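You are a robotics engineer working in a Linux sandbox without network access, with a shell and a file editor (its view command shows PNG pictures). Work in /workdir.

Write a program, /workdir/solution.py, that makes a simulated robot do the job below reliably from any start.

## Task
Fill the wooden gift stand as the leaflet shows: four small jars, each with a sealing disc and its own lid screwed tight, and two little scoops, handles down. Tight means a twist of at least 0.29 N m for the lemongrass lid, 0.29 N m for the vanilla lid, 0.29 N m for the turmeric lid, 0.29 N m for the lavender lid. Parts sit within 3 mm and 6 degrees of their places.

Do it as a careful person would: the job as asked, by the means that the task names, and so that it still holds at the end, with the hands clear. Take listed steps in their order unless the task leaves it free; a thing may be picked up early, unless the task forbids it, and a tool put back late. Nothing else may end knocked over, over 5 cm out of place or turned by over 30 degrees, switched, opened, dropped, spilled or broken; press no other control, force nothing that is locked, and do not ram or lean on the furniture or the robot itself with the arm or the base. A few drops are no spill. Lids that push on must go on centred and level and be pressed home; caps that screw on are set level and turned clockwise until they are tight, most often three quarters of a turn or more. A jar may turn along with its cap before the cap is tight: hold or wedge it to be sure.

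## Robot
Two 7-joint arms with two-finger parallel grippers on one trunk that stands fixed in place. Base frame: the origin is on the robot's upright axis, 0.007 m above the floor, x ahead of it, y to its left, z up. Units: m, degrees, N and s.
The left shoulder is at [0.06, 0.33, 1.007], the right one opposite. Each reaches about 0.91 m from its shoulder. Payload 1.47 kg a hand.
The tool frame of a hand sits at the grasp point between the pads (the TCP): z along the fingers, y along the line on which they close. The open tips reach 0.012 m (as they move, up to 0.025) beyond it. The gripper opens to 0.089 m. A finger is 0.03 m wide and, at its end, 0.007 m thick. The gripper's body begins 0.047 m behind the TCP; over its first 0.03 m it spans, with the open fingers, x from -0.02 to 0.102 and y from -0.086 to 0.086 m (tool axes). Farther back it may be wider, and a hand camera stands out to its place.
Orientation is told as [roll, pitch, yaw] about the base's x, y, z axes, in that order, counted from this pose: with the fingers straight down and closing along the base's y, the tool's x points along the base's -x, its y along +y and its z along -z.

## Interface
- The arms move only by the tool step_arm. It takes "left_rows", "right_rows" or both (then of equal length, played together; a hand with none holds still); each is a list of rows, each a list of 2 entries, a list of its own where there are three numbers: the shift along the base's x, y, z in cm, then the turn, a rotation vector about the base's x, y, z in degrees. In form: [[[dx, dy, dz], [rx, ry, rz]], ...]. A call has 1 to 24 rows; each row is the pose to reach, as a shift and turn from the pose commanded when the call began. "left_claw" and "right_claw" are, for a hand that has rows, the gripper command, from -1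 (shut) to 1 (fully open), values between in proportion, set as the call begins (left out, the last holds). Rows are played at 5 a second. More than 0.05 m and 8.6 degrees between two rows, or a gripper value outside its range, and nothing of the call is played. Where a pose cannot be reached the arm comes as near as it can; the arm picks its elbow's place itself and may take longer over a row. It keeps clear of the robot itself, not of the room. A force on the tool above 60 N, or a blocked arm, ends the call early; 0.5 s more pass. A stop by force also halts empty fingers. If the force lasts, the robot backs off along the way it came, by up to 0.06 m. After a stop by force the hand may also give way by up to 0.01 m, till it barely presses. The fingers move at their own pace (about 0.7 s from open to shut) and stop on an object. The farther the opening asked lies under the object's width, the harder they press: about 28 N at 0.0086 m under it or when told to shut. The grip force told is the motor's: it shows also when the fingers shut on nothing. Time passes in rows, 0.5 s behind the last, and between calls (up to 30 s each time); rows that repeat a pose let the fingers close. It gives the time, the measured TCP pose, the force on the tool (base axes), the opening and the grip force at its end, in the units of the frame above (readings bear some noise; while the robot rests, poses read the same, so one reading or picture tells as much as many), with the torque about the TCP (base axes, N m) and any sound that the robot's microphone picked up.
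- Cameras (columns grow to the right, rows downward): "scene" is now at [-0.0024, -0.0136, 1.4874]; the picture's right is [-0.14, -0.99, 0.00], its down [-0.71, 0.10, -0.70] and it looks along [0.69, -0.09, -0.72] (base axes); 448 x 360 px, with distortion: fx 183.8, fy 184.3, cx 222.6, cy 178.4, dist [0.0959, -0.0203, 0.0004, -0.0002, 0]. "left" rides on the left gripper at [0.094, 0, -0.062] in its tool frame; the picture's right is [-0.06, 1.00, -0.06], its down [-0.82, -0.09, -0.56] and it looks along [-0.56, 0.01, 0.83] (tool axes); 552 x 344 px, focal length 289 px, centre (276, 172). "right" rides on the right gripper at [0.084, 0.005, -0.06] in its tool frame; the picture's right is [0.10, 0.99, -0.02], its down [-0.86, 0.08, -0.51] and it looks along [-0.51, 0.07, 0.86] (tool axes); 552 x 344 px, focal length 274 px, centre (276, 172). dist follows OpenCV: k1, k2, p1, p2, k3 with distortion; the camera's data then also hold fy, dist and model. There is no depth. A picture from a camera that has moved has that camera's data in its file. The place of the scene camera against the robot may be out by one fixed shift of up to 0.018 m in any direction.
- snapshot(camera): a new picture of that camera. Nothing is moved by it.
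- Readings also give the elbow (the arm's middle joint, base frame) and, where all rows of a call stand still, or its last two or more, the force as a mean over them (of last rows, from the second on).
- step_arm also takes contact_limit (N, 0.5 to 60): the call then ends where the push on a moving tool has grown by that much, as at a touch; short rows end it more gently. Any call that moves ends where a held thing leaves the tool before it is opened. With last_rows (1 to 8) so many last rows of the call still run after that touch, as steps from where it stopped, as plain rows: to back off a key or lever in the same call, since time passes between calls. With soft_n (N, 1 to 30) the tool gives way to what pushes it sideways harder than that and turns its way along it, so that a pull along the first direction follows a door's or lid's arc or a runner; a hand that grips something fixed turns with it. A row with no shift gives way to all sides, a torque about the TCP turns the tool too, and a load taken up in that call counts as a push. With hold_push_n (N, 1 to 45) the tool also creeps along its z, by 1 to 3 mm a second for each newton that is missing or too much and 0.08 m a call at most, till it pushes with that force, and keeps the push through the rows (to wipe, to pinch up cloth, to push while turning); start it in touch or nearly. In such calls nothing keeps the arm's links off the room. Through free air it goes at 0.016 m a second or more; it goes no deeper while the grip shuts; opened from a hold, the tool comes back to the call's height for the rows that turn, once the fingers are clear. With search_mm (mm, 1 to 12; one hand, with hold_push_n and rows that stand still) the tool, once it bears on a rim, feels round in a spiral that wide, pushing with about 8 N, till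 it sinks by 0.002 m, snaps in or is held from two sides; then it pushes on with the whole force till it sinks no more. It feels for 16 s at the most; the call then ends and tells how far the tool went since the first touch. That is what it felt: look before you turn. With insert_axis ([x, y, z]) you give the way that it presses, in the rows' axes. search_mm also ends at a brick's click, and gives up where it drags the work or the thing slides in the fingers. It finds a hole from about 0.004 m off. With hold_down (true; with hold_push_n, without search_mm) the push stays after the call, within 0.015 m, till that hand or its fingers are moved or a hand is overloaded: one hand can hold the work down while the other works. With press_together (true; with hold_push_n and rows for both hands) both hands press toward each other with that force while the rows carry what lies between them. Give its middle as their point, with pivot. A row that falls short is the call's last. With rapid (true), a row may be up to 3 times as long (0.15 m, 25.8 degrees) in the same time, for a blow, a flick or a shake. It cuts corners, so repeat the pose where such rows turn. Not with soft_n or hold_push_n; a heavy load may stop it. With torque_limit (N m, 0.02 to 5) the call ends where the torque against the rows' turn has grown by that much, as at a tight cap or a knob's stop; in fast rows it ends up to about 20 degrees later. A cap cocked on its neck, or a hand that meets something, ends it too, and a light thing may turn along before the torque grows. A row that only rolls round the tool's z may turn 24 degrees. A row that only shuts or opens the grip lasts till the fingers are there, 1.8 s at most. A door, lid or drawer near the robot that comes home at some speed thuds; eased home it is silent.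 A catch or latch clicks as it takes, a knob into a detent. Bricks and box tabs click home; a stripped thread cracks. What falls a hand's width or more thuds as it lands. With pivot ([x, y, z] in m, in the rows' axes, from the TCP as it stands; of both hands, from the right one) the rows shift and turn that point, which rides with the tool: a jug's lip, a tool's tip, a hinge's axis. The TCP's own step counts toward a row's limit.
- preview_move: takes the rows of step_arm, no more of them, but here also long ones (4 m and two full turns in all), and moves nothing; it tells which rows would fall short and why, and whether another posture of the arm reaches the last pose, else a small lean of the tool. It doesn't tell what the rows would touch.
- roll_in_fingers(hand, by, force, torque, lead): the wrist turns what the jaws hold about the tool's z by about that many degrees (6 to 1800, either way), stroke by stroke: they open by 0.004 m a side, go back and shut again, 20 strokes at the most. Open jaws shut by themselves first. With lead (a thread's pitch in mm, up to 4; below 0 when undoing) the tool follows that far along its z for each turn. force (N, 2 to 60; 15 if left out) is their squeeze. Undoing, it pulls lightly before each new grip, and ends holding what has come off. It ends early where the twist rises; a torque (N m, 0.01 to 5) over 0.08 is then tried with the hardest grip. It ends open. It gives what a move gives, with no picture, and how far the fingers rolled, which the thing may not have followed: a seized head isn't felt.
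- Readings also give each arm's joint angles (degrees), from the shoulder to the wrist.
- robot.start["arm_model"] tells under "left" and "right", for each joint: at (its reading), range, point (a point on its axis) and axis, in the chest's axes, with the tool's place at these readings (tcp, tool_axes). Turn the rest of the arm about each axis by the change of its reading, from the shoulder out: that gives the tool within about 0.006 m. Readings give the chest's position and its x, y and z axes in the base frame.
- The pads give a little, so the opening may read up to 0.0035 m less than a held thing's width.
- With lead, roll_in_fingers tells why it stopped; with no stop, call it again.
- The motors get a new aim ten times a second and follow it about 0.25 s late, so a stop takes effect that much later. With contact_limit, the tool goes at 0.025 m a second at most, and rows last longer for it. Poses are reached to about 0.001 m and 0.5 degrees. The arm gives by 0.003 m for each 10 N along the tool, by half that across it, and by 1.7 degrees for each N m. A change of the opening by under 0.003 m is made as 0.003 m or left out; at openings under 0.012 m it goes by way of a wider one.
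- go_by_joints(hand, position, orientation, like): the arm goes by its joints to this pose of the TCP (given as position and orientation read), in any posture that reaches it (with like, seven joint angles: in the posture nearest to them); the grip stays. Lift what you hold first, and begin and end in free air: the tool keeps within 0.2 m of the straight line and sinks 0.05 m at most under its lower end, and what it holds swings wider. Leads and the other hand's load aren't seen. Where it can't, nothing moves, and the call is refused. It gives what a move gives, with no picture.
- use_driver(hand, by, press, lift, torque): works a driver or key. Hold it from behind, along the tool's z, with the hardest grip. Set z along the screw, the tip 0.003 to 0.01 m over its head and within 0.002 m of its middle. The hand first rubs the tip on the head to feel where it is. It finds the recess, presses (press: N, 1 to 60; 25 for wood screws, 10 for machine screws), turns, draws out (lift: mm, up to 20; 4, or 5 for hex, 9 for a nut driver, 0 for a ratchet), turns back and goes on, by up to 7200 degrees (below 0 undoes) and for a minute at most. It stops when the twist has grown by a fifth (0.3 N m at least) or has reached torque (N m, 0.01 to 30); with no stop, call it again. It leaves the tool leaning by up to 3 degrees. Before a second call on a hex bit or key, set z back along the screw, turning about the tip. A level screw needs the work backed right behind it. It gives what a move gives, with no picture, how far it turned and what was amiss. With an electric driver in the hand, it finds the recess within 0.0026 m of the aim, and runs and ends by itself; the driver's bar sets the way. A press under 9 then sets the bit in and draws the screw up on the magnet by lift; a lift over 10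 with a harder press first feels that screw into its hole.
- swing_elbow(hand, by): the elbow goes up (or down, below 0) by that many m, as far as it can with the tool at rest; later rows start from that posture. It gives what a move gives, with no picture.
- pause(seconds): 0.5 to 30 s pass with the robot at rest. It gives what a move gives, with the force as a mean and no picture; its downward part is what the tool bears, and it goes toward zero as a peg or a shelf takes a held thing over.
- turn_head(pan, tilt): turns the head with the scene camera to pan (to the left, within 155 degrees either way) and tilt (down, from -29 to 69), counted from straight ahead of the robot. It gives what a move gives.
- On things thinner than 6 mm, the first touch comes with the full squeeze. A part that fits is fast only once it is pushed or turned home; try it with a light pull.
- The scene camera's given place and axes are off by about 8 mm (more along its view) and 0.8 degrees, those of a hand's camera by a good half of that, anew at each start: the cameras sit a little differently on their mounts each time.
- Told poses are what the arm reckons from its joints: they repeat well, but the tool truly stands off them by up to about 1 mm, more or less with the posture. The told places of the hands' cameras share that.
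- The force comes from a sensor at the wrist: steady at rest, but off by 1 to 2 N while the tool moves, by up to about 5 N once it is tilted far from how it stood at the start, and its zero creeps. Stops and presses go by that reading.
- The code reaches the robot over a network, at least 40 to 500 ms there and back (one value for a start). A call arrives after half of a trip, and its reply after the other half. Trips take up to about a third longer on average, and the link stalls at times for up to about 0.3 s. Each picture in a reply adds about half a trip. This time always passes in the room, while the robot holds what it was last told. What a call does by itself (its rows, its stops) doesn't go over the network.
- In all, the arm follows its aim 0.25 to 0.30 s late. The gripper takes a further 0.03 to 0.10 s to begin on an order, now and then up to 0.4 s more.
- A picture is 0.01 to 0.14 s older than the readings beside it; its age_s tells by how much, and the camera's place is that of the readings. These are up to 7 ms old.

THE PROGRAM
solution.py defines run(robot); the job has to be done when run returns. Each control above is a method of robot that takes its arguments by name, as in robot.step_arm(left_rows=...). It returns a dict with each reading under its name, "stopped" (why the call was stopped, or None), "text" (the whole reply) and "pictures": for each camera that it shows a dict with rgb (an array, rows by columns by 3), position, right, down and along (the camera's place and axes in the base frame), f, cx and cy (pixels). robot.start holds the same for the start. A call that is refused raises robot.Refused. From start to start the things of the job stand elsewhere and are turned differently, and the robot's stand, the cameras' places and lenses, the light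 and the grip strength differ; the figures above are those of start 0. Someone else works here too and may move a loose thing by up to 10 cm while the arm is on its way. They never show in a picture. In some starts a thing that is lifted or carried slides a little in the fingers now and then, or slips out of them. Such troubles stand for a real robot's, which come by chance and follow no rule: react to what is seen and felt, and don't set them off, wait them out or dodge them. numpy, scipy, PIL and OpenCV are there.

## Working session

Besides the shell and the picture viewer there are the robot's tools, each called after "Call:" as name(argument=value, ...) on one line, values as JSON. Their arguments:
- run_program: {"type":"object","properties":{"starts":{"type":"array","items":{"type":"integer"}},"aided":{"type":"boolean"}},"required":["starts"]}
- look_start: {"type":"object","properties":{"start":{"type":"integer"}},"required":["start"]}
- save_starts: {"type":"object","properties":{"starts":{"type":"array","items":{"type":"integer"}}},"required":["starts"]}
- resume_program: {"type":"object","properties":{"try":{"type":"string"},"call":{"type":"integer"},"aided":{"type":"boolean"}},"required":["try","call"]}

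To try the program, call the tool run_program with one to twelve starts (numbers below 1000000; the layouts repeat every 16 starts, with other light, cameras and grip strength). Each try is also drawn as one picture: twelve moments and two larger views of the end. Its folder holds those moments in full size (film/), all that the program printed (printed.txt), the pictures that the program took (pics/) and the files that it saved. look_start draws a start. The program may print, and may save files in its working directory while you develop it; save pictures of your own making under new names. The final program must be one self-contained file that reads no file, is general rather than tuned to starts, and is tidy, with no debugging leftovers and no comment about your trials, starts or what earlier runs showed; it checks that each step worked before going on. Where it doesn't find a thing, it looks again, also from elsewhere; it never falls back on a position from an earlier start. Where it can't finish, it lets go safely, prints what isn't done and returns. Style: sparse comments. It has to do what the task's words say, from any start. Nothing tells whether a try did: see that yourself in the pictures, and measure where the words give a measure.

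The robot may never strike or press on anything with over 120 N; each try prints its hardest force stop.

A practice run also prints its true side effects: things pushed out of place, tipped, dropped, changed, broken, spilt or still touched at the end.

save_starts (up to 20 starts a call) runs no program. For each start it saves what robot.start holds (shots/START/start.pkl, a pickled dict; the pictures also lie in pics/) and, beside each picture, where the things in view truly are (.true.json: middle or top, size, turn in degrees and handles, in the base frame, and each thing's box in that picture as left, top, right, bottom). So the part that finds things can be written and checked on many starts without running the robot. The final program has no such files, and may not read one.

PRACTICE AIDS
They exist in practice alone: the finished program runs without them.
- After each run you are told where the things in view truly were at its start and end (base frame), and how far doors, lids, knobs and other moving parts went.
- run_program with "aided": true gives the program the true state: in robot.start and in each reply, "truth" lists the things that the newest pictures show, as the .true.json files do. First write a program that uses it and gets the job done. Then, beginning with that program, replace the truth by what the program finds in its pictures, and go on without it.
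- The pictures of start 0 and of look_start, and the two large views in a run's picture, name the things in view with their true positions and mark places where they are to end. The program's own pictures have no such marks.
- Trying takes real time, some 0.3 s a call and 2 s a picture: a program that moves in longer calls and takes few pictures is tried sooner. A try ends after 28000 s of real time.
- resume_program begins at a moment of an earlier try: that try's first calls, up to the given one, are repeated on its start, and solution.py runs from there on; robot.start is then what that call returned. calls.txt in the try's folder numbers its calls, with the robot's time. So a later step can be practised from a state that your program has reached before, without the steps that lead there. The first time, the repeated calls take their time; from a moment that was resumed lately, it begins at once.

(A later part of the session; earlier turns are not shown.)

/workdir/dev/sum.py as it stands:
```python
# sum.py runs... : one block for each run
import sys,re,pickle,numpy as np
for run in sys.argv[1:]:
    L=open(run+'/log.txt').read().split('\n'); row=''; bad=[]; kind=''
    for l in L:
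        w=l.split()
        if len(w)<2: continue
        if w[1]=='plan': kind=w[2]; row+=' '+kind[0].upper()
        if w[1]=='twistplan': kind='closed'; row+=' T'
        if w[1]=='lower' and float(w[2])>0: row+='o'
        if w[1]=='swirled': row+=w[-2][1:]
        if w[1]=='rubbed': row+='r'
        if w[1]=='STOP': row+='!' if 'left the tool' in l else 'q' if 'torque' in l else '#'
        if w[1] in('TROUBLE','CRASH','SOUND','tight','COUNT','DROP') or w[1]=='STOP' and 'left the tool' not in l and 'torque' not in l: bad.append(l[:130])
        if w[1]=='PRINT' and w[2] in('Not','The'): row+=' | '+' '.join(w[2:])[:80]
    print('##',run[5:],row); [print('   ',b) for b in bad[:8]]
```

Call:
run_program(starts=[16,18,19,20,21,23,24,26,27,28,29,30], aided=true)

```text
start 16: the program ran to its end; ended at 965 s after 578 calls; force stops 0; side effects: none; picture: runs/023_start16/film.png
truly, at the start (base frame, m): gift stand middle [0.559, -0.079, 0.902], turned -101.0 degrees; small lemongrass jar middle [0.653, 0.252, 0.924], turned 29.0 degrees; sealing disc middle [0.529, -0.284, 0.905], turned -179.0 degrees; small vanilla jar middle [0.597, 0.147, 0.924], turned -115.0 degrees; sealing disc middle [0.529, -0.352, 0.905], turned -179.0 degrees; small turmeric jar middle [0.522, 0.179, 0.924], turned -84.0 degrees; sealing disc middle [0.53, -0.42, 0.905], turned -179.0 degrees; small lavender jar middle [0.53, 0.281, 0.924], turned 40.0 degrees; sealing disc middle [0.531, -0.489, 0.905], turned -179.0 degrees; little wooden scoop middle [0.497, 0.116, 0.936], turned -65.0 degrees; little wooden scoop middle [0.653, 0.08, 0.928], turned -167.0 degrees; lemongrass lid middle [0.622, -0.344, 0.907], turned 14.0 degrees; vanilla lid middle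 [0.633, -0.416, 0.907], turned 44.0 degrees; turmeric lid middle [0.596, -0.497, 0.907], turned 14.0 degrees; lavender lid middle [0.595, -0.279, 0.907], turned -58.0 degrees; jar leaflet middle [0.583, 0.53, 1.025], turned -92.0 degrees
truly, at the end (base frame, m): gift stand middle [0.559, -0.079, 0.902], turned -101.0 degrees; small lemongrass jar middle [0.609, -0.045, 0.922], turned -41.0 degrees; sealing disc middle [0.523, -0.287, 0.905], turned -173.0 degrees; small vanilla jar middle [0.593, -0.129, 0.922], turned -145.0 degrees; sealing disc middle [0.53, -0.352, 0.905], turned -179.0 degrees; small turmeric jar middle [0.526, -0.029, 0.922], turned -84.0 degrees; sealing disc middle [0.53, -0.42, 0.905], turned -179.0 degrees; small lavender jar middle [0.51, -0.113, 0.922], turned -100.0 degrees; sealing disc middle [0.531, -0.489, 0.905], turned -179.0 degrees; little wooden scoop middle [0.58, 0.025, 0.932], turned -75.0 degrees; little wooden scoop middle [0.539, -0.181, 0.932], turned 163.0 degrees; lemongrass lid middle [0.622, -0.344, 0.907], turned 13.0 degrees; vanilla lid middle [0.633, -0.416, 0.907], turned 44.0 degrees; turmeric lid middle [0.596, -0.497, 0.907], turned 14.0 degrees; lavender lid middle [0.596, -0.279, 0.907], turned -58.0 degrees; jar leaflet middle [0.583, 0.53, 1.025], turned -92.0 degrees
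truly, parts that move: tare key slides from 0 (shut) to 2 (open) mm: -0 at the start, -0 to -0 on the way, -0 at the end; power key slides from 0 (shut) to 2 (open) mm: -0 at the start, -0 to -0 on the way, -0 at the end

start 18: the program ran to its end; ended at 1083 s after 617 calls; force stops 0; side effects: none; picture: runs/023_start18/film.png
truly, at the start (base frame, m): gift stand middle [0.581, -0.164, 0.905], turned -97.0 degrees; small lemongrass jar middle [0.531, 0.15, 0.927], turned -144.0 degrees; sealing disc middle [0.524, -0.35, 0.909], turned 160.0 degrees; small vanilla jar middle [0.518, 0.054, 0.927], turned 129.0 degrees; sealing disc middle [0.499, -0.418, 0.909], turned 160.0 degrees; small turmeric jar middle [0.651, 0.159, 0.927], turned -92.0 degrees; sealing disc middle [0.475, -0.485, 0.909], turned 160.0 degrees; small lavender jar middle [0.603, 0.081, 0.927], turned 175.0 degrees; sealing disc middle [0.451, -0.552, 0.909], turned 160.0 degrees; little wooden scoop middle [0.587, -0.012, 0.939], turned 2.0 degrees; little wooden scoop middle [0.62, -0.013, 0.939], turned -109.0 degrees; lemongrass lid middle [0.554, -0.504, 0.911], turned 13.0 degrees; vanilla lid middle [0.516, -0.576, 0.911], turned 65.0 degrees; turmeric lid middle [0.597, -0.448, 0.911], turned 167.0 degrees; lavender lid middle [0.597, -0.373, 0.911], turned 138.0 degrees; jar board middle [0.599, 0.092, 0.904], turned -98.0 degrees
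truly, at the end (base frame, m): gift stand middle [0.583, -0.163, 0.905], turned -97.0 degrees; small lemongrass jar middle [0.631, -0.127, 0.925], turned 157.0 degrees; small vanilla jar middle [0.619, -0.21, 0.925], turned 34.0 degrees; small turmeric jar middle [0.545, -0.116, 0.925], turned 177.0 degrees; small lavender jar middle [0.535, -0.201, 0.925], turned 98.0 degrees; little wooden scoop middle [0.57, -0.267, 0.935], turned 22.0 degrees; little wooden scoop middle [0.595, -0.059, 0.935], turned -109.0 degrees; lemongrass lid middle [0.631, -0.127, 0.945], turned -7.0 degrees; vanilla lid middle [0.619, -0.21, 0.945], turned 72.0 degrees; turmeric lid middle [0.545, -0.116, 0.945], turned 102.0 degrees; lavender lid middle [0.535, -0.201, 0.945], turned 148.0 degrees; jar leaflet middle [0.634, 0.447, 1.028], turned -97.0 degrees; lid board middle [0.527, -0.466, 0.9], turned -110.0 degrees

start 19: the program ran to its end; ended at 1212 s after 632 calls; force stops 0; side effects: none; picture: runs/023_start19/film.png
truly, at the start (base frame, m): gift stand middle [0.652, 0.076, 0.9], turned -87.0 degrees; small lemongrass jar middle [0.718, 0.336, 0.922], turned 19.0 degrees; sealing disc middle [0.595, -0.131, 0.903], turned -176.0 degrees; small vanilla jar middle [0.602, 0.322, 0.922], turned -45.0 degrees; sealing disc middle [0.599, -0.201, 0.903], turned -176.0 degrees; small turmeric jar middle [0.75, 0.407, 0.922], turned 142.0 degrees; sealing disc middle [0.604, -0.272, 0.903], turned -176.0 degrees; small lavender jar middle [0.637, 0.404, 0.922], turned 108.0 degrees; sealing disc middle [0.609, -0.342, 0.903], turned -176.0 degrees; little wooden scoop middle [0.688, 0.239, 0.934], turned -86.0 degrees; little wooden scoop middle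 [0.761, 0.253, 0.926], turned 82.0 degrees; lemongrass lid middle [0.673, -0.125, 0.905], turned -169.0 degrees; vanilla lid middle [0.7, -0.339, 0.905], turned -100.0 degrees; turmeric lid middle [0.69, -0.268, 0.905], turned -96.0 degrees; lavender lid middle [0.671, -0.195, 0.905], turned -79.0 degrees; jar leaflet middle [0.681, 0.677, 1.023], turned -93.0 degrees
truly, at the end (base frame, m): gift stand middle [0.658, 0.077, 0.9], turned -87.0 degrees; small lemongrass jar middle [0.698, 0.121, 0.92], turned -53.0 degrees; small vanilla jar middle [0.703, 0.036, 0.92], turned -122.0 degrees; small turmeric jar middle [0.614, 0.117, 0.92], turned -37.0 degrees; small lavender jar middle [0.618, 0.032, 0.92], turned 2.0 degrees; little wooden scoop middle [0.664, -0.028, 0.93], turned -106.0 degrees; little wooden scoop middle [0.652, 0.182, 0.93], turned 72.0 degrees; lemongrass lid middle [0.698, 0.121, 0.94], turned 139.0 degrees; vanilla lid middle [0.703, 0.036, 0.94], turned -83.0 degrees; turmeric lid middle [0.614, 0.117, 0.94], turned -43.0 degrees; lavender lid middle [0.618, 0.032, 0.94], turned -79.0 degrees; jar board middle [0.661, 0.347, 0.899], turned -97.0 degrees
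truly, parts that move: power key slides from 0 (shut) to 2 (open) mm: -0 at the start, -0 to -0 on the way, -0 at the end

start 20: the program ran to its end; ended at 1280 s after 636 calls; force stops 0; side effects: none; picture: runs/023_start20/film.png
truly, at the start (base frame, m): gift stand middle [0.677, 0.101, 0.901], turned -88.0 degrees; small lemongrass jar middle [0.632, 0.417, 0.923], turned 175.0 degrees; sealing disc middle [0.607, -0.094, 0.905], turned -170.0 degrees; small vanilla jar middle [0.585, 0.331, 0.923], turned 77.0 degrees; sealing disc middle [0.618, -0.159, 0.905], turned -170.0 degrees; small turmeric jar middle [0.711, 0.432, 0.923], turned 9.0 degrees; sealing disc middle [0.629, -0.224, 0.905], turned -170.0 degrees; small lavender jar middle [0.677, 0.352, 0.923], turned -170.0 degrees; sealing disc middle [0.64, -0.29, 0.905], turned -170.0 degrees; little wooden scoop middle [0.555, 0.246, 0.927], turned 49.0 degrees; little wooden scoop middle [0.694, 0.268, 0.935], turned -96.0 degrees; lemongrass lid middle [0.681, -0.081, 0.906], turned 3.0 degrees; vanilla lid middle [0.702, -0.219, 0.906], turned -152.0 degrees; turmeric lid middle [0.731, -0.285, 0.906], turned 57.0 degrees; lavender lid middle [0.692, -0.147, 0.906], turned 136.0 degrees; jar leaflet middle [0.624, 0.695, 1.025], turned -87.0 degrees
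truly, at the end (base frame, m): gift stand middle [0.681, 0.102, 0.901], turned -88.0 degrees; small lemongrass jar middle [0.722, 0.146, 0.921], turned -14.0 degrees; small vanilla jar middle [0.724, 0.061, 0.921], turned -12.0 degrees; small turmeric jar middle [0.637, 0.142, 0.921], turned -59.0 degrees; small lavender jar middle [0.64, 0.058, 0.921], turned 106.0 degrees; little wooden scoop middle [0.677, 0.207, 0.931], turned 38.0 degrees; little wooden scoop middle [0.684, -0.003, 0.931], turned -116.0 degrees; lemongrass lid middle [0.722, 0.146, 0.942], turned 6.0 degrees; vanilla lid middle [0.724, 0.061, 0.942], turned -143.0 degrees; turmeric lid middle [0.637, 0.142, 0.942], turned 87.0 degrees; lavender lid middle [0.64, 0.058, 0.942], turned 77.0 degrees; jar board middle [0.656, 0.353, 0.9], turned -93.0 degrees
truly, parts that move: tare key slides from 0 (shut) to 2 (open) mm: -0 at the start, -0 to -0 on the way, -0 at the end; power key slides from 0 (shut) to 2 (open) mm: -0 at the start, -0 to -0 on the way, -0 at the end

start 21: the program ran to its end; ended at 1181 s after 659 calls; force stops 0; side effects: none; picture: runs/023_start21/film.png
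truly, at the start (base frame, m): gift stand middle [0.624, -0.044, 0.907], turned -88.0 degrees; small lemongrass jar middle [0.558, 0.178, 0.929], turned -117.0 degrees; sealing disc middle [0.59, -0.224, 0.911], turned -177.0 degrees; small vanilla jar middle [0.675, 0.177, 0.929], turned 140.0 degrees; sealing disc middle [0.594, -0.298, 0.911], turned -177.0 degrees; small turmeric jar middle [0.693, 0.273, 0.929], turned 68.0 degrees; sealing disc middle [0.598, -0.371, 0.911], turned -177.0 degrees; small lavender jar middle [0.597, 0.269, 0.929], turned 81.0 degrees; sealing disc middle [0.602, -0.445, 0.911], turned -177.0 degrees; little wooden scoop middle [0.618, 0.117, 0.941], turned 38.0 degrees; little wooden scoop middle [0.601, 0.209, 0.941], turned -125.0 degrees; lemongrass lid middle [0.657, -0.215, 0.912], turned -87.0 degrees; vanilla lid middle [0.707, -0.444, 0.912], turned -100.0 degrees; turmeric lid middle [0.668, -0.38, 0.912], turned -97.0 degrees; lavender lid middle [0.677, -0.301, 0.912], turned 121.0 degrees; jar board middle [0.635, 0.213, 0.906], turned -92.0 degrees
truly, at the end (base frame, m): gift stand middle [0.624, -0.044, 0.907], turned -88.0 degrees; small lemongrass jar middle [0.664, 0.0, 0.927], turned 150.0 degrees; small vanilla jar middle [0.668, -0.085, 0.927], turned 39.0 degrees; small turmeric jar middle [0.58, -0.003, 0.927], turned -55.0 degrees; small lavender jar middle [0.583, -0.088, 0.927], turned -107.0 degrees; little wooden scoop middle [0.627, -0.149, 0.937], turned 8.0 degrees; little wooden scoop middle [0.621, 0.061, 0.937], turned -145.0 degrees; lemongrass lid middle [0.664, 0.0, 0.947], turned -107.0 degrees; vanilla lid middle [0.668, -0.085, 0.947], turned -96.0 degrees; turmeric lid middle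 [0.58, -0.003, 0.947], turned -64.0 degrees; lavender lid middle [0.583, -0.088, 0.947], turned 115.0 degrees; jar leaflet middle [0.608, 0.558, 1.03], turned -87.0 degrees; lid board middle [0.634, -0.333, 0.902], turned -87.0 degrees
truly, parts that move: power key slides from 0 (shut) to 2 (open) mm: -0 at the start, -0 to -0 on the way, -0 at the end

start 23: the program ran to its end; ended at 1202 s after 673 calls; force stops 0; side effects: none; picture: runs/023_start23/film.png
truly, at the start (base frame, m): gift stand middle [0.601, -0.16, 0.912], turned -87.0 degrees; small lemongrass jar middle [0.694, 0.086, 0.934], turned -41.0 degrees; sealing disc middle [0.589, -0.342, 0.916], turned 171.0 degrees; small vanilla jar middle [0.595, 0.158, 0.934], turned 178.0 degrees; sealing disc middle [0.579, -0.408, 0.916], turned 171.0 degrees; small turmeric jar middle [0.689, 0.156, 0.934], turned 14.0 degrees; sealing disc middle [0.569, -0.474, 0.916], turned 171.0 degrees; small lavender jar middle [0.56, 0.096, 0.934], turned -20.0 degrees; sealing disc middle [0.559, -0.54, 0.916], turned 171.0 degrees; little wooden scoop middle [0.534, 0.0, 0.938], turned 168.0 degrees; little wooden scoop middle [0.668, -0.003, 0.946], turned 160.0 degrees; lemongrass lid middle [0.661, -0.351, 0.918], turned -50.0 degrees; vanilla lid middle [0.663, -0.568, 0.918], turned -82.0 degrees; turmeric lid middle [0.649, -0.5, 0.918], turned -161.0 degrees; lavender lid middle [0.677, -0.421, 0.918], turned 173.0 degrees; jar leaflet middle [0.661, 0.439, 1.036], turned -96.0 degrees
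truly, at the end (base frame, m): gift stand middle [0.601, -0.16, 0.912], turned -87.0 degrees; small lemongrass jar middle [0.641, -0.116, 0.932], turned -102.0 degrees; small vanilla jar middle [0.645, -0.2, 0.932], turned 74.0 degrees; small turmeric jar middle [0.556, -0.12, 0.932], turned -118.0 degrees; small lavender jar middle [0.561, -0.205, 0.932], turned -150.0 degrees; little wooden scoop middle [0.596, -0.055, 0.942], turned 168.0 degrees; little wooden scoop middle [0.607, -0.265, 0.942], turned 129.0 degrees; lemongrass lid middle [0.641, -0.116, 0.953], turned -20.0 degrees; vanilla lid middle [0.645, -0.2, 0.953], turned -80.0 degrees; turmeric lid middle [0.556, -0.12, 0.953], turned -128.0 degrees; lavender lid middle [0.561, -0.205, 0.953], turned 164.0 degrees; jar leaflet middle [0.661, 0.439, 1.036], turned -96.0 degrees; lid board middle [0.616, -0.448, 0.907], turned -99.0 degrees
truly, parts that move: power key slides from 0 (shut) to 2 (open) mm: -0 at the start, -0 to -0 on the way, -0 at the end

start 24: the program ran to its end; ended at 1118 s after 659 calls; force stops 0; side effects: none; picture: runs/023_start24/film.png
truly, at the start (base frame, m): gift stand middle [0.55, 0.069, 0.902], turned -86.0 degrees; small lemongrass jar middle [0.597, 0.394, 0.924], turned -119.0 degrees; sealing disc middle [0.494, -0.111, 0.905], turned -179.0 degrees; small vanilla jar middle [0.491, 0.306, 0.924], turned 138.0 degrees; sealing disc middle [0.495, -0.177, 0.905], turned -179.0 degrees; small turmeric jar middle [0.571, 0.311, 0.924], turned -149.0 degrees; sealing disc middle [0.496, -0.243, 0.905], turned -179.0 degrees; small lavender jar middle [0.524, 0.397, 0.924], turned -115.0 degrees; sealing disc middle [0.498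, -0.309, 0.905], turned -179.0 degrees; little wooden scoop middle [0.508, 0.226, 0.936], turned -133.0 degrees; little wooden scoop middle [0.438, 0.253, 0.928], turned 125.0 degrees; lemongrass lid middle [0.575, -0.255, 0.907], turned -80.0 degrees; vanilla lid middle [0.584, -0.103, 0.907], turned -152.0 degrees; turmeric lid middle [0.563, -0.328, 0.907], turned -116.0 degrees; lavender lid middle [0.578, -0.186, 0.907], turned 139.0 degrees; lid board middle [0.535, -0.209, 0.897], turned -89.0 degrees
truly, at the end (base frame, m): gift stand middle [0.552, 0.071, 0.902], turned -86.0 degrees; small lemongrass jar middle [0.592, 0.117, 0.922], turned 134.0 degrees; small vanilla jar middle [0.598, 0.031, 0.922], turned 54.0 degrees; small turmeric jar middle [0.507, 0.11, 0.922], turned 124.0 degrees; small lavender jar middle [0.512, 0.025, 0.922], turned 124.0 degrees; little wooden scoop middle [0.559, -0.034, 0.932], turned -153.0 degrees; little wooden scoop middle [0.545, 0.175, 0.932], turned 115.0 degrees; lemongrass lid middle [0.592, 0.117, 0.942], turned -134.0 degrees; vanilla lid middle [0.598, 0.031, 0.942], turned -168.0 degrees; turmeric lid middle [0.507, 0.11, 0.942], turned -153.0 degrees; lavender lid middle [0.512, 0.025, 0.942], turned 102.0 degrees; jar board middle [0.558, 0.327, 0.901], turned -86.0 degrees; jar leaflet middle [0.524, 0.67, 1.025], turned -88.0 degrees; lid board middle [0.535, -0.209, 0.897], turned -89.0 degrees
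truly, parts that move: power key slides from 0 (shut) to 2 (open) mm: -0 at the start, -0 to -0 on the way, -0 at the end

start 26: the program ran to its end; ended at 1141 s after 636 calls; force stops 0; side effects: none; picture: runs/023_start26/film.png
truly, at the start (base frame, m): gift stand middle [0.667, -0.141, 0.906], turned -95.0 degrees; small lemongrass jar middle [0.604, 0.134, 0.928], turned -151.0 degrees; sealing disc middle [0.585, -0.31, 0.91], turned 173.0 degrees; small vanilla jar middle [0.611, 0.214, 0.928], turned -157.0 degrees; sealing disc middle [0.577, -0.374, 0.91], turned 173.0 degrees; small turmeric jar middle [0.715, 0.106, 0.928], turned 103.0 degrees; sealing disc middle [0.568, -0.439, 0.91], turned 173.0 degrees; small lavender jar middle [0.731, 0.186, 0.928], turned -41.0 degrees; sealing disc middle [0.56, -0.503, 0.91], turned 173.0 degrees; little wooden scoop middle [0.645, 0.039, 0.94], turned 114.0 degrees; little wooden scoop middle [0.708, 0.047, 0.94], turned -98.0 degrees; lemongrass lid middle [0.655, -0.385, 0.912], turned -21.0 degrees; vanilla lid middle [0.653, -0.314, 0.912], turned -122.0 degrees; turmeric lid middle [0.68, -0.558, 0.908], turned 44.0 degrees; lavender lid middle [0.642, -0.467, 0.912], turned -50.0 degrees; jar board middle [0.679, 0.135, 0.905], turned -98.0 degrees
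truly, at the end (base frame, m): gift stand middle [0.669, -0.139, 0.906], turned -95.0 degrees; small lemongrass jar middle [0.714, -0.101, 0.926], turned -169.0 degrees; small vanilla jar middle [0.707, -0.184, 0.926], turned 76.0 degrees; small turmeric jar middle [0.631, -0.094, 0.926], turned 74.0 degrees; small lavender jar middle [0.622, -0.177, 0.926], turned -171.0 degrees; little wooden scoop middle [0.659, -0.244, 0.937], turned 133.0 degrees; little wooden scoop middle [0.679, -0.034, 0.937], turned -118.0 degrees; lemongrass lid middle [0.714, -0.101, 0.947], turned 11.0 degrees; vanilla lid middle [0.707, -0.184, 0.947], turned -145.0 degrees; turmeric lid middle [0.631, -0.094, 0.947], turned 61.0 degrees; lavender lid middle [0.622, -0.177, 0.947], turned -76.0 degrees; lid board middle [0.611, -0.412, 0.901], turned -97.0 degrees; jar leaflet middle [0.707, 0.472, 1.03], turned -96.0 degrees
truly, parts that move: power key slides from 0 (shut) to 2 (open) mm: -0 at the start, -0 to -0 on the way, -0 at the end; tare key slides from 0 (shut) to 2 (open) mm: -0 at the start, -0 to -0 on the way, -0 at the end

start 27: the program ran to its end; ended at 1279 s after 620 calls; force stops 0; side effects: none; picture: runs/023_start27/film.png
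truly, at the start (base frame, m): gift stand middle [0.594, -0.083, 0.913], turned -99.0 degrees; small lemongrass jar middle [0.643, 0.117, 0.935], turned -146.0 degrees; sealing disc middle [0.546, -0.309, 0.916], turned -175.0 degrees; small vanilla jar middle [0.689, 0.206, 0.935], turned -171.0 degrees; sealing disc middle [0.552, -0.382, 0.916], turned -175.0 degrees; small turmeric jar middle [0.56, 0.164, 0.935], turned 51.0 degrees; sealing disc middle [0.559, -0.454, 0.916], turned -175.0 degrees; small lavender jar middle [0.617, 0.217, 0.935], turned -57.0 degrees; sealing disc middle [0.565, -0.527, 0.916], turned -175.0 degrees; little wooden scoop middle [0.534, 0.083, 0.947], turned -5.0 degrees; little wooden scoop middle [0.589, 0.108, 0.947], turned 141.0 degrees; lemongrass lid middle [0.635, -0.448, 0.918], turned 23.0 degrees; vanilla lid middle [0.622, -0.303, 0.918], turned -108.0 degrees; turmeric lid middle [0.629, -0.375, 0.918], turned -48.0 degrees; lavender lid middle [0.636, -0.531, 0.918], turned 3.0 degrees; jar board middle [0.619, 0.165, 0.912], turned -99.0 degrees
truly, at the end (base frame, m): gift stand middle [0.595, -0.083, 0.913], turned -99.0 degrees; small lemongrass jar middle [0.644, -0.048, 0.933], turned 124.0 degrees; small vanilla jar middle [0.631, -0.132, 0.933], turned 64.0 degrees; small turmeric jar middle [0.56, -0.035, 0.933], turned -26.0 degrees; small lavender jar middle [0.547, -0.119, 0.933], turned -166.0 degrees; little wooden scoop middle [0.578, -0.187, 0.943], turned -15.0 degrees; little wooden scoop middle [0.612, 0.021, 0.943], turned 120.0 degrees; lemongrass lid middle [0.644, -0.048, 0.953], turned 28.0 degrees; vanilla lid middle [0.631, -0.132, 0.953], turned -122.0 degrees; turmeric lid middle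 [0.56, -0.035, 0.953], turned 0.0 degrees; lavender lid middle [0.547, -0.119, 0.953], turned 22.0 degrees; lid board middle [0.594, -0.415, 0.908], turned -85.0 degrees; jar leaflet middle [0.664, 0.507, 1.036], turned -95.0 degrees
truly, parts that move: tare key slides from 0 (shut) to 2 (open) mm: -0 at the start, -0 to -0 on the way, -0 at the end; power key slides from 0 (shut) to 2 (open) mm: -0 at the start, -0 to -0 on the way, -0 at the end

start 28: the program ran to its end; ended at 1238 s after 678 calls; force stops 0; side effects: none; picture: runs/023_start28/film.png
truly, at the start (base frame, m): gift stand middle [0.687, 0.054, 0.903], turned -92.0 degrees; small lemongrass jar middle [0.737, 0.284, 0.925], turned -27.0 degrees; sealing disc middle [0.663, -0.134, 0.907], turned 171.0 degrees; small vanilla jar middle [0.572, 0.399, 0.917], turned 106.0 degrees; sealing disc middle [0.652, -0.206, 0.907], turned 171.0 degrees; small turmeric jar middle [0.731, 0.369, 0.925], turned 8.0 degrees; sealing disc middle [0.64, -0.279, 0.907], turned 171.0 degrees; small lavender jar middle [0.615, 0.3, 0.925], turned 115.0 degrees; sealing disc middle [0.629, -0.351, 0.907], turned 171.0 degrees; little wooden scoop middle [0.624, 0.241, 0.937], turned 70.0 degrees; little wooden scoop middle [0.674, 0.336, 0.937], turned 137.0 degrees; lemongrass lid middle [0.696, -0.366, 0.909], turned -115.0 degrees; vanilla lid middle [0.729, -0.285, 0.909], turned 142.0 degrees; turmeric lid middle [0.751, -0.146, 0.909], turned 14.0 degrees; lavender lid middle [0.716, -0.216, 0.909], turned -42.0 degrees; jar leaflet middle [0.701, 0.666, 1.027], turned -91.0 degrees
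truly, at the end (base frame, m): gift stand middle [0.689, 0.054, 0.903], turned -92.0 degrees; small lemongrass jar middle [0.733, 0.095, 0.923], turned -68.0 degrees; small vanilla jar middle [0.729, 0.009, 0.923], turned 7.0 degrees; small turmeric jar middle [0.648, 0.097, 0.923], turned -90.0 degrees; small lavender jar middle [0.645, 0.013, 0.923], turned 56.0 degrees; little wooden scoop middle [0.685, -0.051, 0.933], turned 48.0 degrees; little wooden scoop middle [0.692, 0.159, 0.933], turned 107.0 degrees; lemongrass lid middle [0.733, 0.095, 0.944], turned -154.0 degrees; vanilla lid middle [0.729, 0.009, 0.944], turned 89.0 degrees; turmeric lid middle [0.648, 0.097, 0.944], turned -12.0 degrees; lavender lid middle [0.645, 0.013, 0.944], turned -100.0 degrees
truly, parts that move: power key slides from 0 (shut) to 2 (open) mm: -0 at the start, -0 to -0 on the way, -0 at the end

start 29: the program ran to its end; ended at 1081 s after 637 calls; force stops 0; side effects: none; picture: runs/023_start29/film.png
truly, at the start (base frame, m): gift stand middle [0.534, -0.079, 0.902], turned -93.0 degrees; small lemongrass jar middle [0.504, 0.155, 0.924], turned -128.0 degrees; sealing disc middle [0.532, -0.272, 0.906], turned 176.0 degrees; small vanilla jar middle [0.582, 0.169, 0.924], turned -100.0 degrees; sealing disc middle [0.527, -0.345, 0.906], turned 176.0 degrees; small turmeric jar middle [0.495, 0.252, 0.924], turned -88.0 degrees; sealing disc middle [0.522, -0.418, 0.906], turned 176.0 degrees; small lavender jar middle [0.594, 0.244, 0.924], turned -53.0 degrees; sealing disc middle [0.517, -0.491, 0.906], turned 176.0 degrees; little wooden scoop middle [0.504, 0.098, 0.936], turned 156.0 degrees; little wooden scoop middle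 [0.585, 0.119, 0.936], turned -106.0 degrees; lemongrass lid middle [0.621, -0.349, 0.908], turned 35.0 degrees; vanilla lid middle [0.611, -0.262, 0.908], turned 41.0 degrees; turmeric lid middle [0.631, -0.521, 0.906], turned 25.0 degrees; lavender lid middle [0.599, -0.415, 0.908], turned -102.0 degrees; jar board middle [0.546, 0.18, 0.901], turned -90.0 degrees
truly, at the end (base frame, m): gift stand middle [0.539, -0.078, 0.902], turned -93.0 degrees; small lemongrass jar middle [0.583, -0.038, 0.922], turned -173.0 degrees; small vanilla jar middle [0.578, -0.123, 0.922], turned -150.0 degrees; small turmeric jar middle [0.499, -0.033, 0.922], turned 110.0 degrees; small lavender jar middle [0.493, -0.118, 0.922], turned -171.0 degrees; little wooden scoop middle [0.533, -0.183, 0.932], turned 146.0 degrees; little wooden scoop middle [0.545, 0.027, 0.932], turned -126.0 degrees; lemongrass lid middle [0.583, -0.038, 0.943], turned 0.0 degrees; vanilla lid middle [0.578, -0.123, 0.943], turned 28.0 degrees; turmeric lid middle [0.499, -0.033, 0.943], turned 58.0 degrees; lavender lid middle [0.493, -0.118, 0.943], turned -58.0 degrees; jar leaflet middle [0.518, 0.517, 1.026], turned -90.0 degrees; lid board middle [0.566, -0.385, 0.897], turned -94.0 degrees; jar board middle [0.546, 0.18, 0.901], turned -90.0 degrees
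truly, parts that move: power key slides from 0 (shut) to 2 (open) mm: -0 at the start, -0 to -0 on the way, -0 at the end

start 30: the program ran to its end; ended at 1095 s after 635 calls; force stops 0; side effects: none; picture: runs/023_start30/film.png
truly, at the start (base frame, m): gift stand middle [0.612, 0.03, 0.91], turned -92.0 degrees; small lemongrass jar middle [0.582, 0.269, 0.932], turned 179.0 degrees; sealing disc middle [0.616, -0.155, 0.914], turned -175.0 degrees; small vanilla jar middle [0.636, 0.36, 0.932], turned -67.0 degrees; sealing disc middle [0.622, -0.225, 0.914], turned -175.0 degrees; small turmeric jar middle [0.525, 0.363, 0.932], turned 166.0 degrees; sealing disc middle [0.629, -0.295, 0.914], turned -175.0 degrees; small lavender jar middle [0.693, 0.266, 0.932], turned 61.0 degrees; sealing disc middle [0.635, -0.365, 0.914], turned -175.0 degrees; little wooden scoop middle [0.573, 0.204, 0.944], turned -82.0 degrees; little wooden scoop middle [0.637, 0.212, 0.944], turned 169.0 degrees; lemongrass lid middle [0.692, -0.149, 0.916], turned 51.0 degrees; vanilla lid middle [0.715, -0.287, 0.916], turned -138.0 degrees; turmeric lid middle [0.704, -0.358, 0.916], turned 89.0 degrees; lavender lid middle [0.709, -0.217, 0.916], turned 155.0 degrees; jar board middle [0.612, 0.288, 0.909], turned -88.0 degrees
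truly, at the end (base frame, m): gift stand middle [0.615, 0.031, 0.91], turned -92.0 degrees; small lemongrass jar middle [0.66, 0.072, 0.93], turned 162.0 degrees; small vanilla jar middle [0.657, -0.014, 0.93], turned 163.0 degrees; small turmeric jar middle [0.574, 0.075, 0.93], turned 61.0 degrees; small lavender jar middle [0.571, -0.01, 0.93], turned -37.0 degrees; little wooden scoop middle [0.611, -0.074, 0.94], turned -112.0 degrees; little wooden scoop middle [0.619, 0.136, 0.94], turned 150.0 degrees; lemongrass lid middle [0.66, 0.072, 0.951], turned -24.0 degrees; vanilla lid middle [0.657, -0.014, 0.951], turned -146.0 degrees; turmeric lid middle [0.574, 0.075, 0.951], turned 37.0 degrees; lavender lid middle [0.571, -0.01, 0.951], turned 113.0 degrees; jar leaflet middle [0.605, 0.625, 1.034], turned -88.0 degrees; jar board middle [0.612, 0.288, 0.909], turned -88.0 degrees
truly, parts that move: power key slides from 0 (shut) to 2 (open) mm: -0 at the start, -0 to -0 on the way, -0 at the end
```

```bash
cd /workdir; python3 dev/sum.py runs/023_*
```

```text
## 023_start16  J J J J D D! D D D D D D D D! D D S S | Not done: turmeric disc, lemongrass disc, lavender disc, vanilla disc, turmeric 
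    [161] TROUBLE turmeric disc the disc is not in the fingers as it should be
    [194] TROUBLE turmeric disc the disc is not in the fingers as it should be
    [226] TROUBLE turmeric disc the disc is not in the fingers as it should be
    [258] TROUBLE lemongrass disc the disc is not in the fingers as it should be
    [290] TROUBLE lemongrass disc the disc is not in the fingers as it should be
    [322] TROUBLE lemongrass disc the disc is not in the fingers as it should be
    [354] TROUBLE lavender disc the disc is not in the fingers as it should be
    [386] TROUBLE lavender disc the disc is not in the fingers as it should be
## 023_start18  J J J J D1 D2 D0 D!1 L L Loo L T T T T S S | The stand is filled.
## 023_start19  J J J J D2 D!!8 D7 D11 L Lo Lo L T T T T S S | The stand is filled.
## 023_start20  J J J J D0 D6 D8 D0 L L Lo L T T T T S S | The stand is filled.
## 023_start21  J J J J J D7 D12 D10r D1 L L L L T T T T So S | The stand is filled.
    [128] TROUBLE vanilla jar the jar does not lie still
## 023_start23  J J J J D!!1 D!2 D1 D1 L L L L T T T T T S S | The stand is filled.
    [451] TROUBLE tightening the turmeric lid the jar did not come up with its lid
## 023_start24  J J J J D!4 D!2 D!!!1 D!!!5 L Lo L L T T T T S S | The stand is filled.
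    [55] COUNT scoop 3 2
    [349] TROUBLE lemongrass lid the stand has moved
## 023_start26  J J J J D!7 D!!!!!0 D!2 D4 L L Loo L To T T T S S | The stand is filled.
## 023_start27  J J J J D1 D3 D0 D0 L L L L T T T To S S | The stand is filled.
## 023_start28  J J J J D6 D!7 D!!3 D1 L Lo L L Lo T T T T Sooo S | The stand is filled.
    [414] TROUBLE vanilla lid the stand does not stay in place
## 023_start29  J J J J D6 D!0 D6 D0 L L L L L T T T T S S | The stand is filled.
    [345] TROUBLE lavender lid the lid is no longer where it was
## 023_start30  J J J J D0 D!1 D!10 D11 L Lo L Lo T T T T S S | The stand is filled.
```

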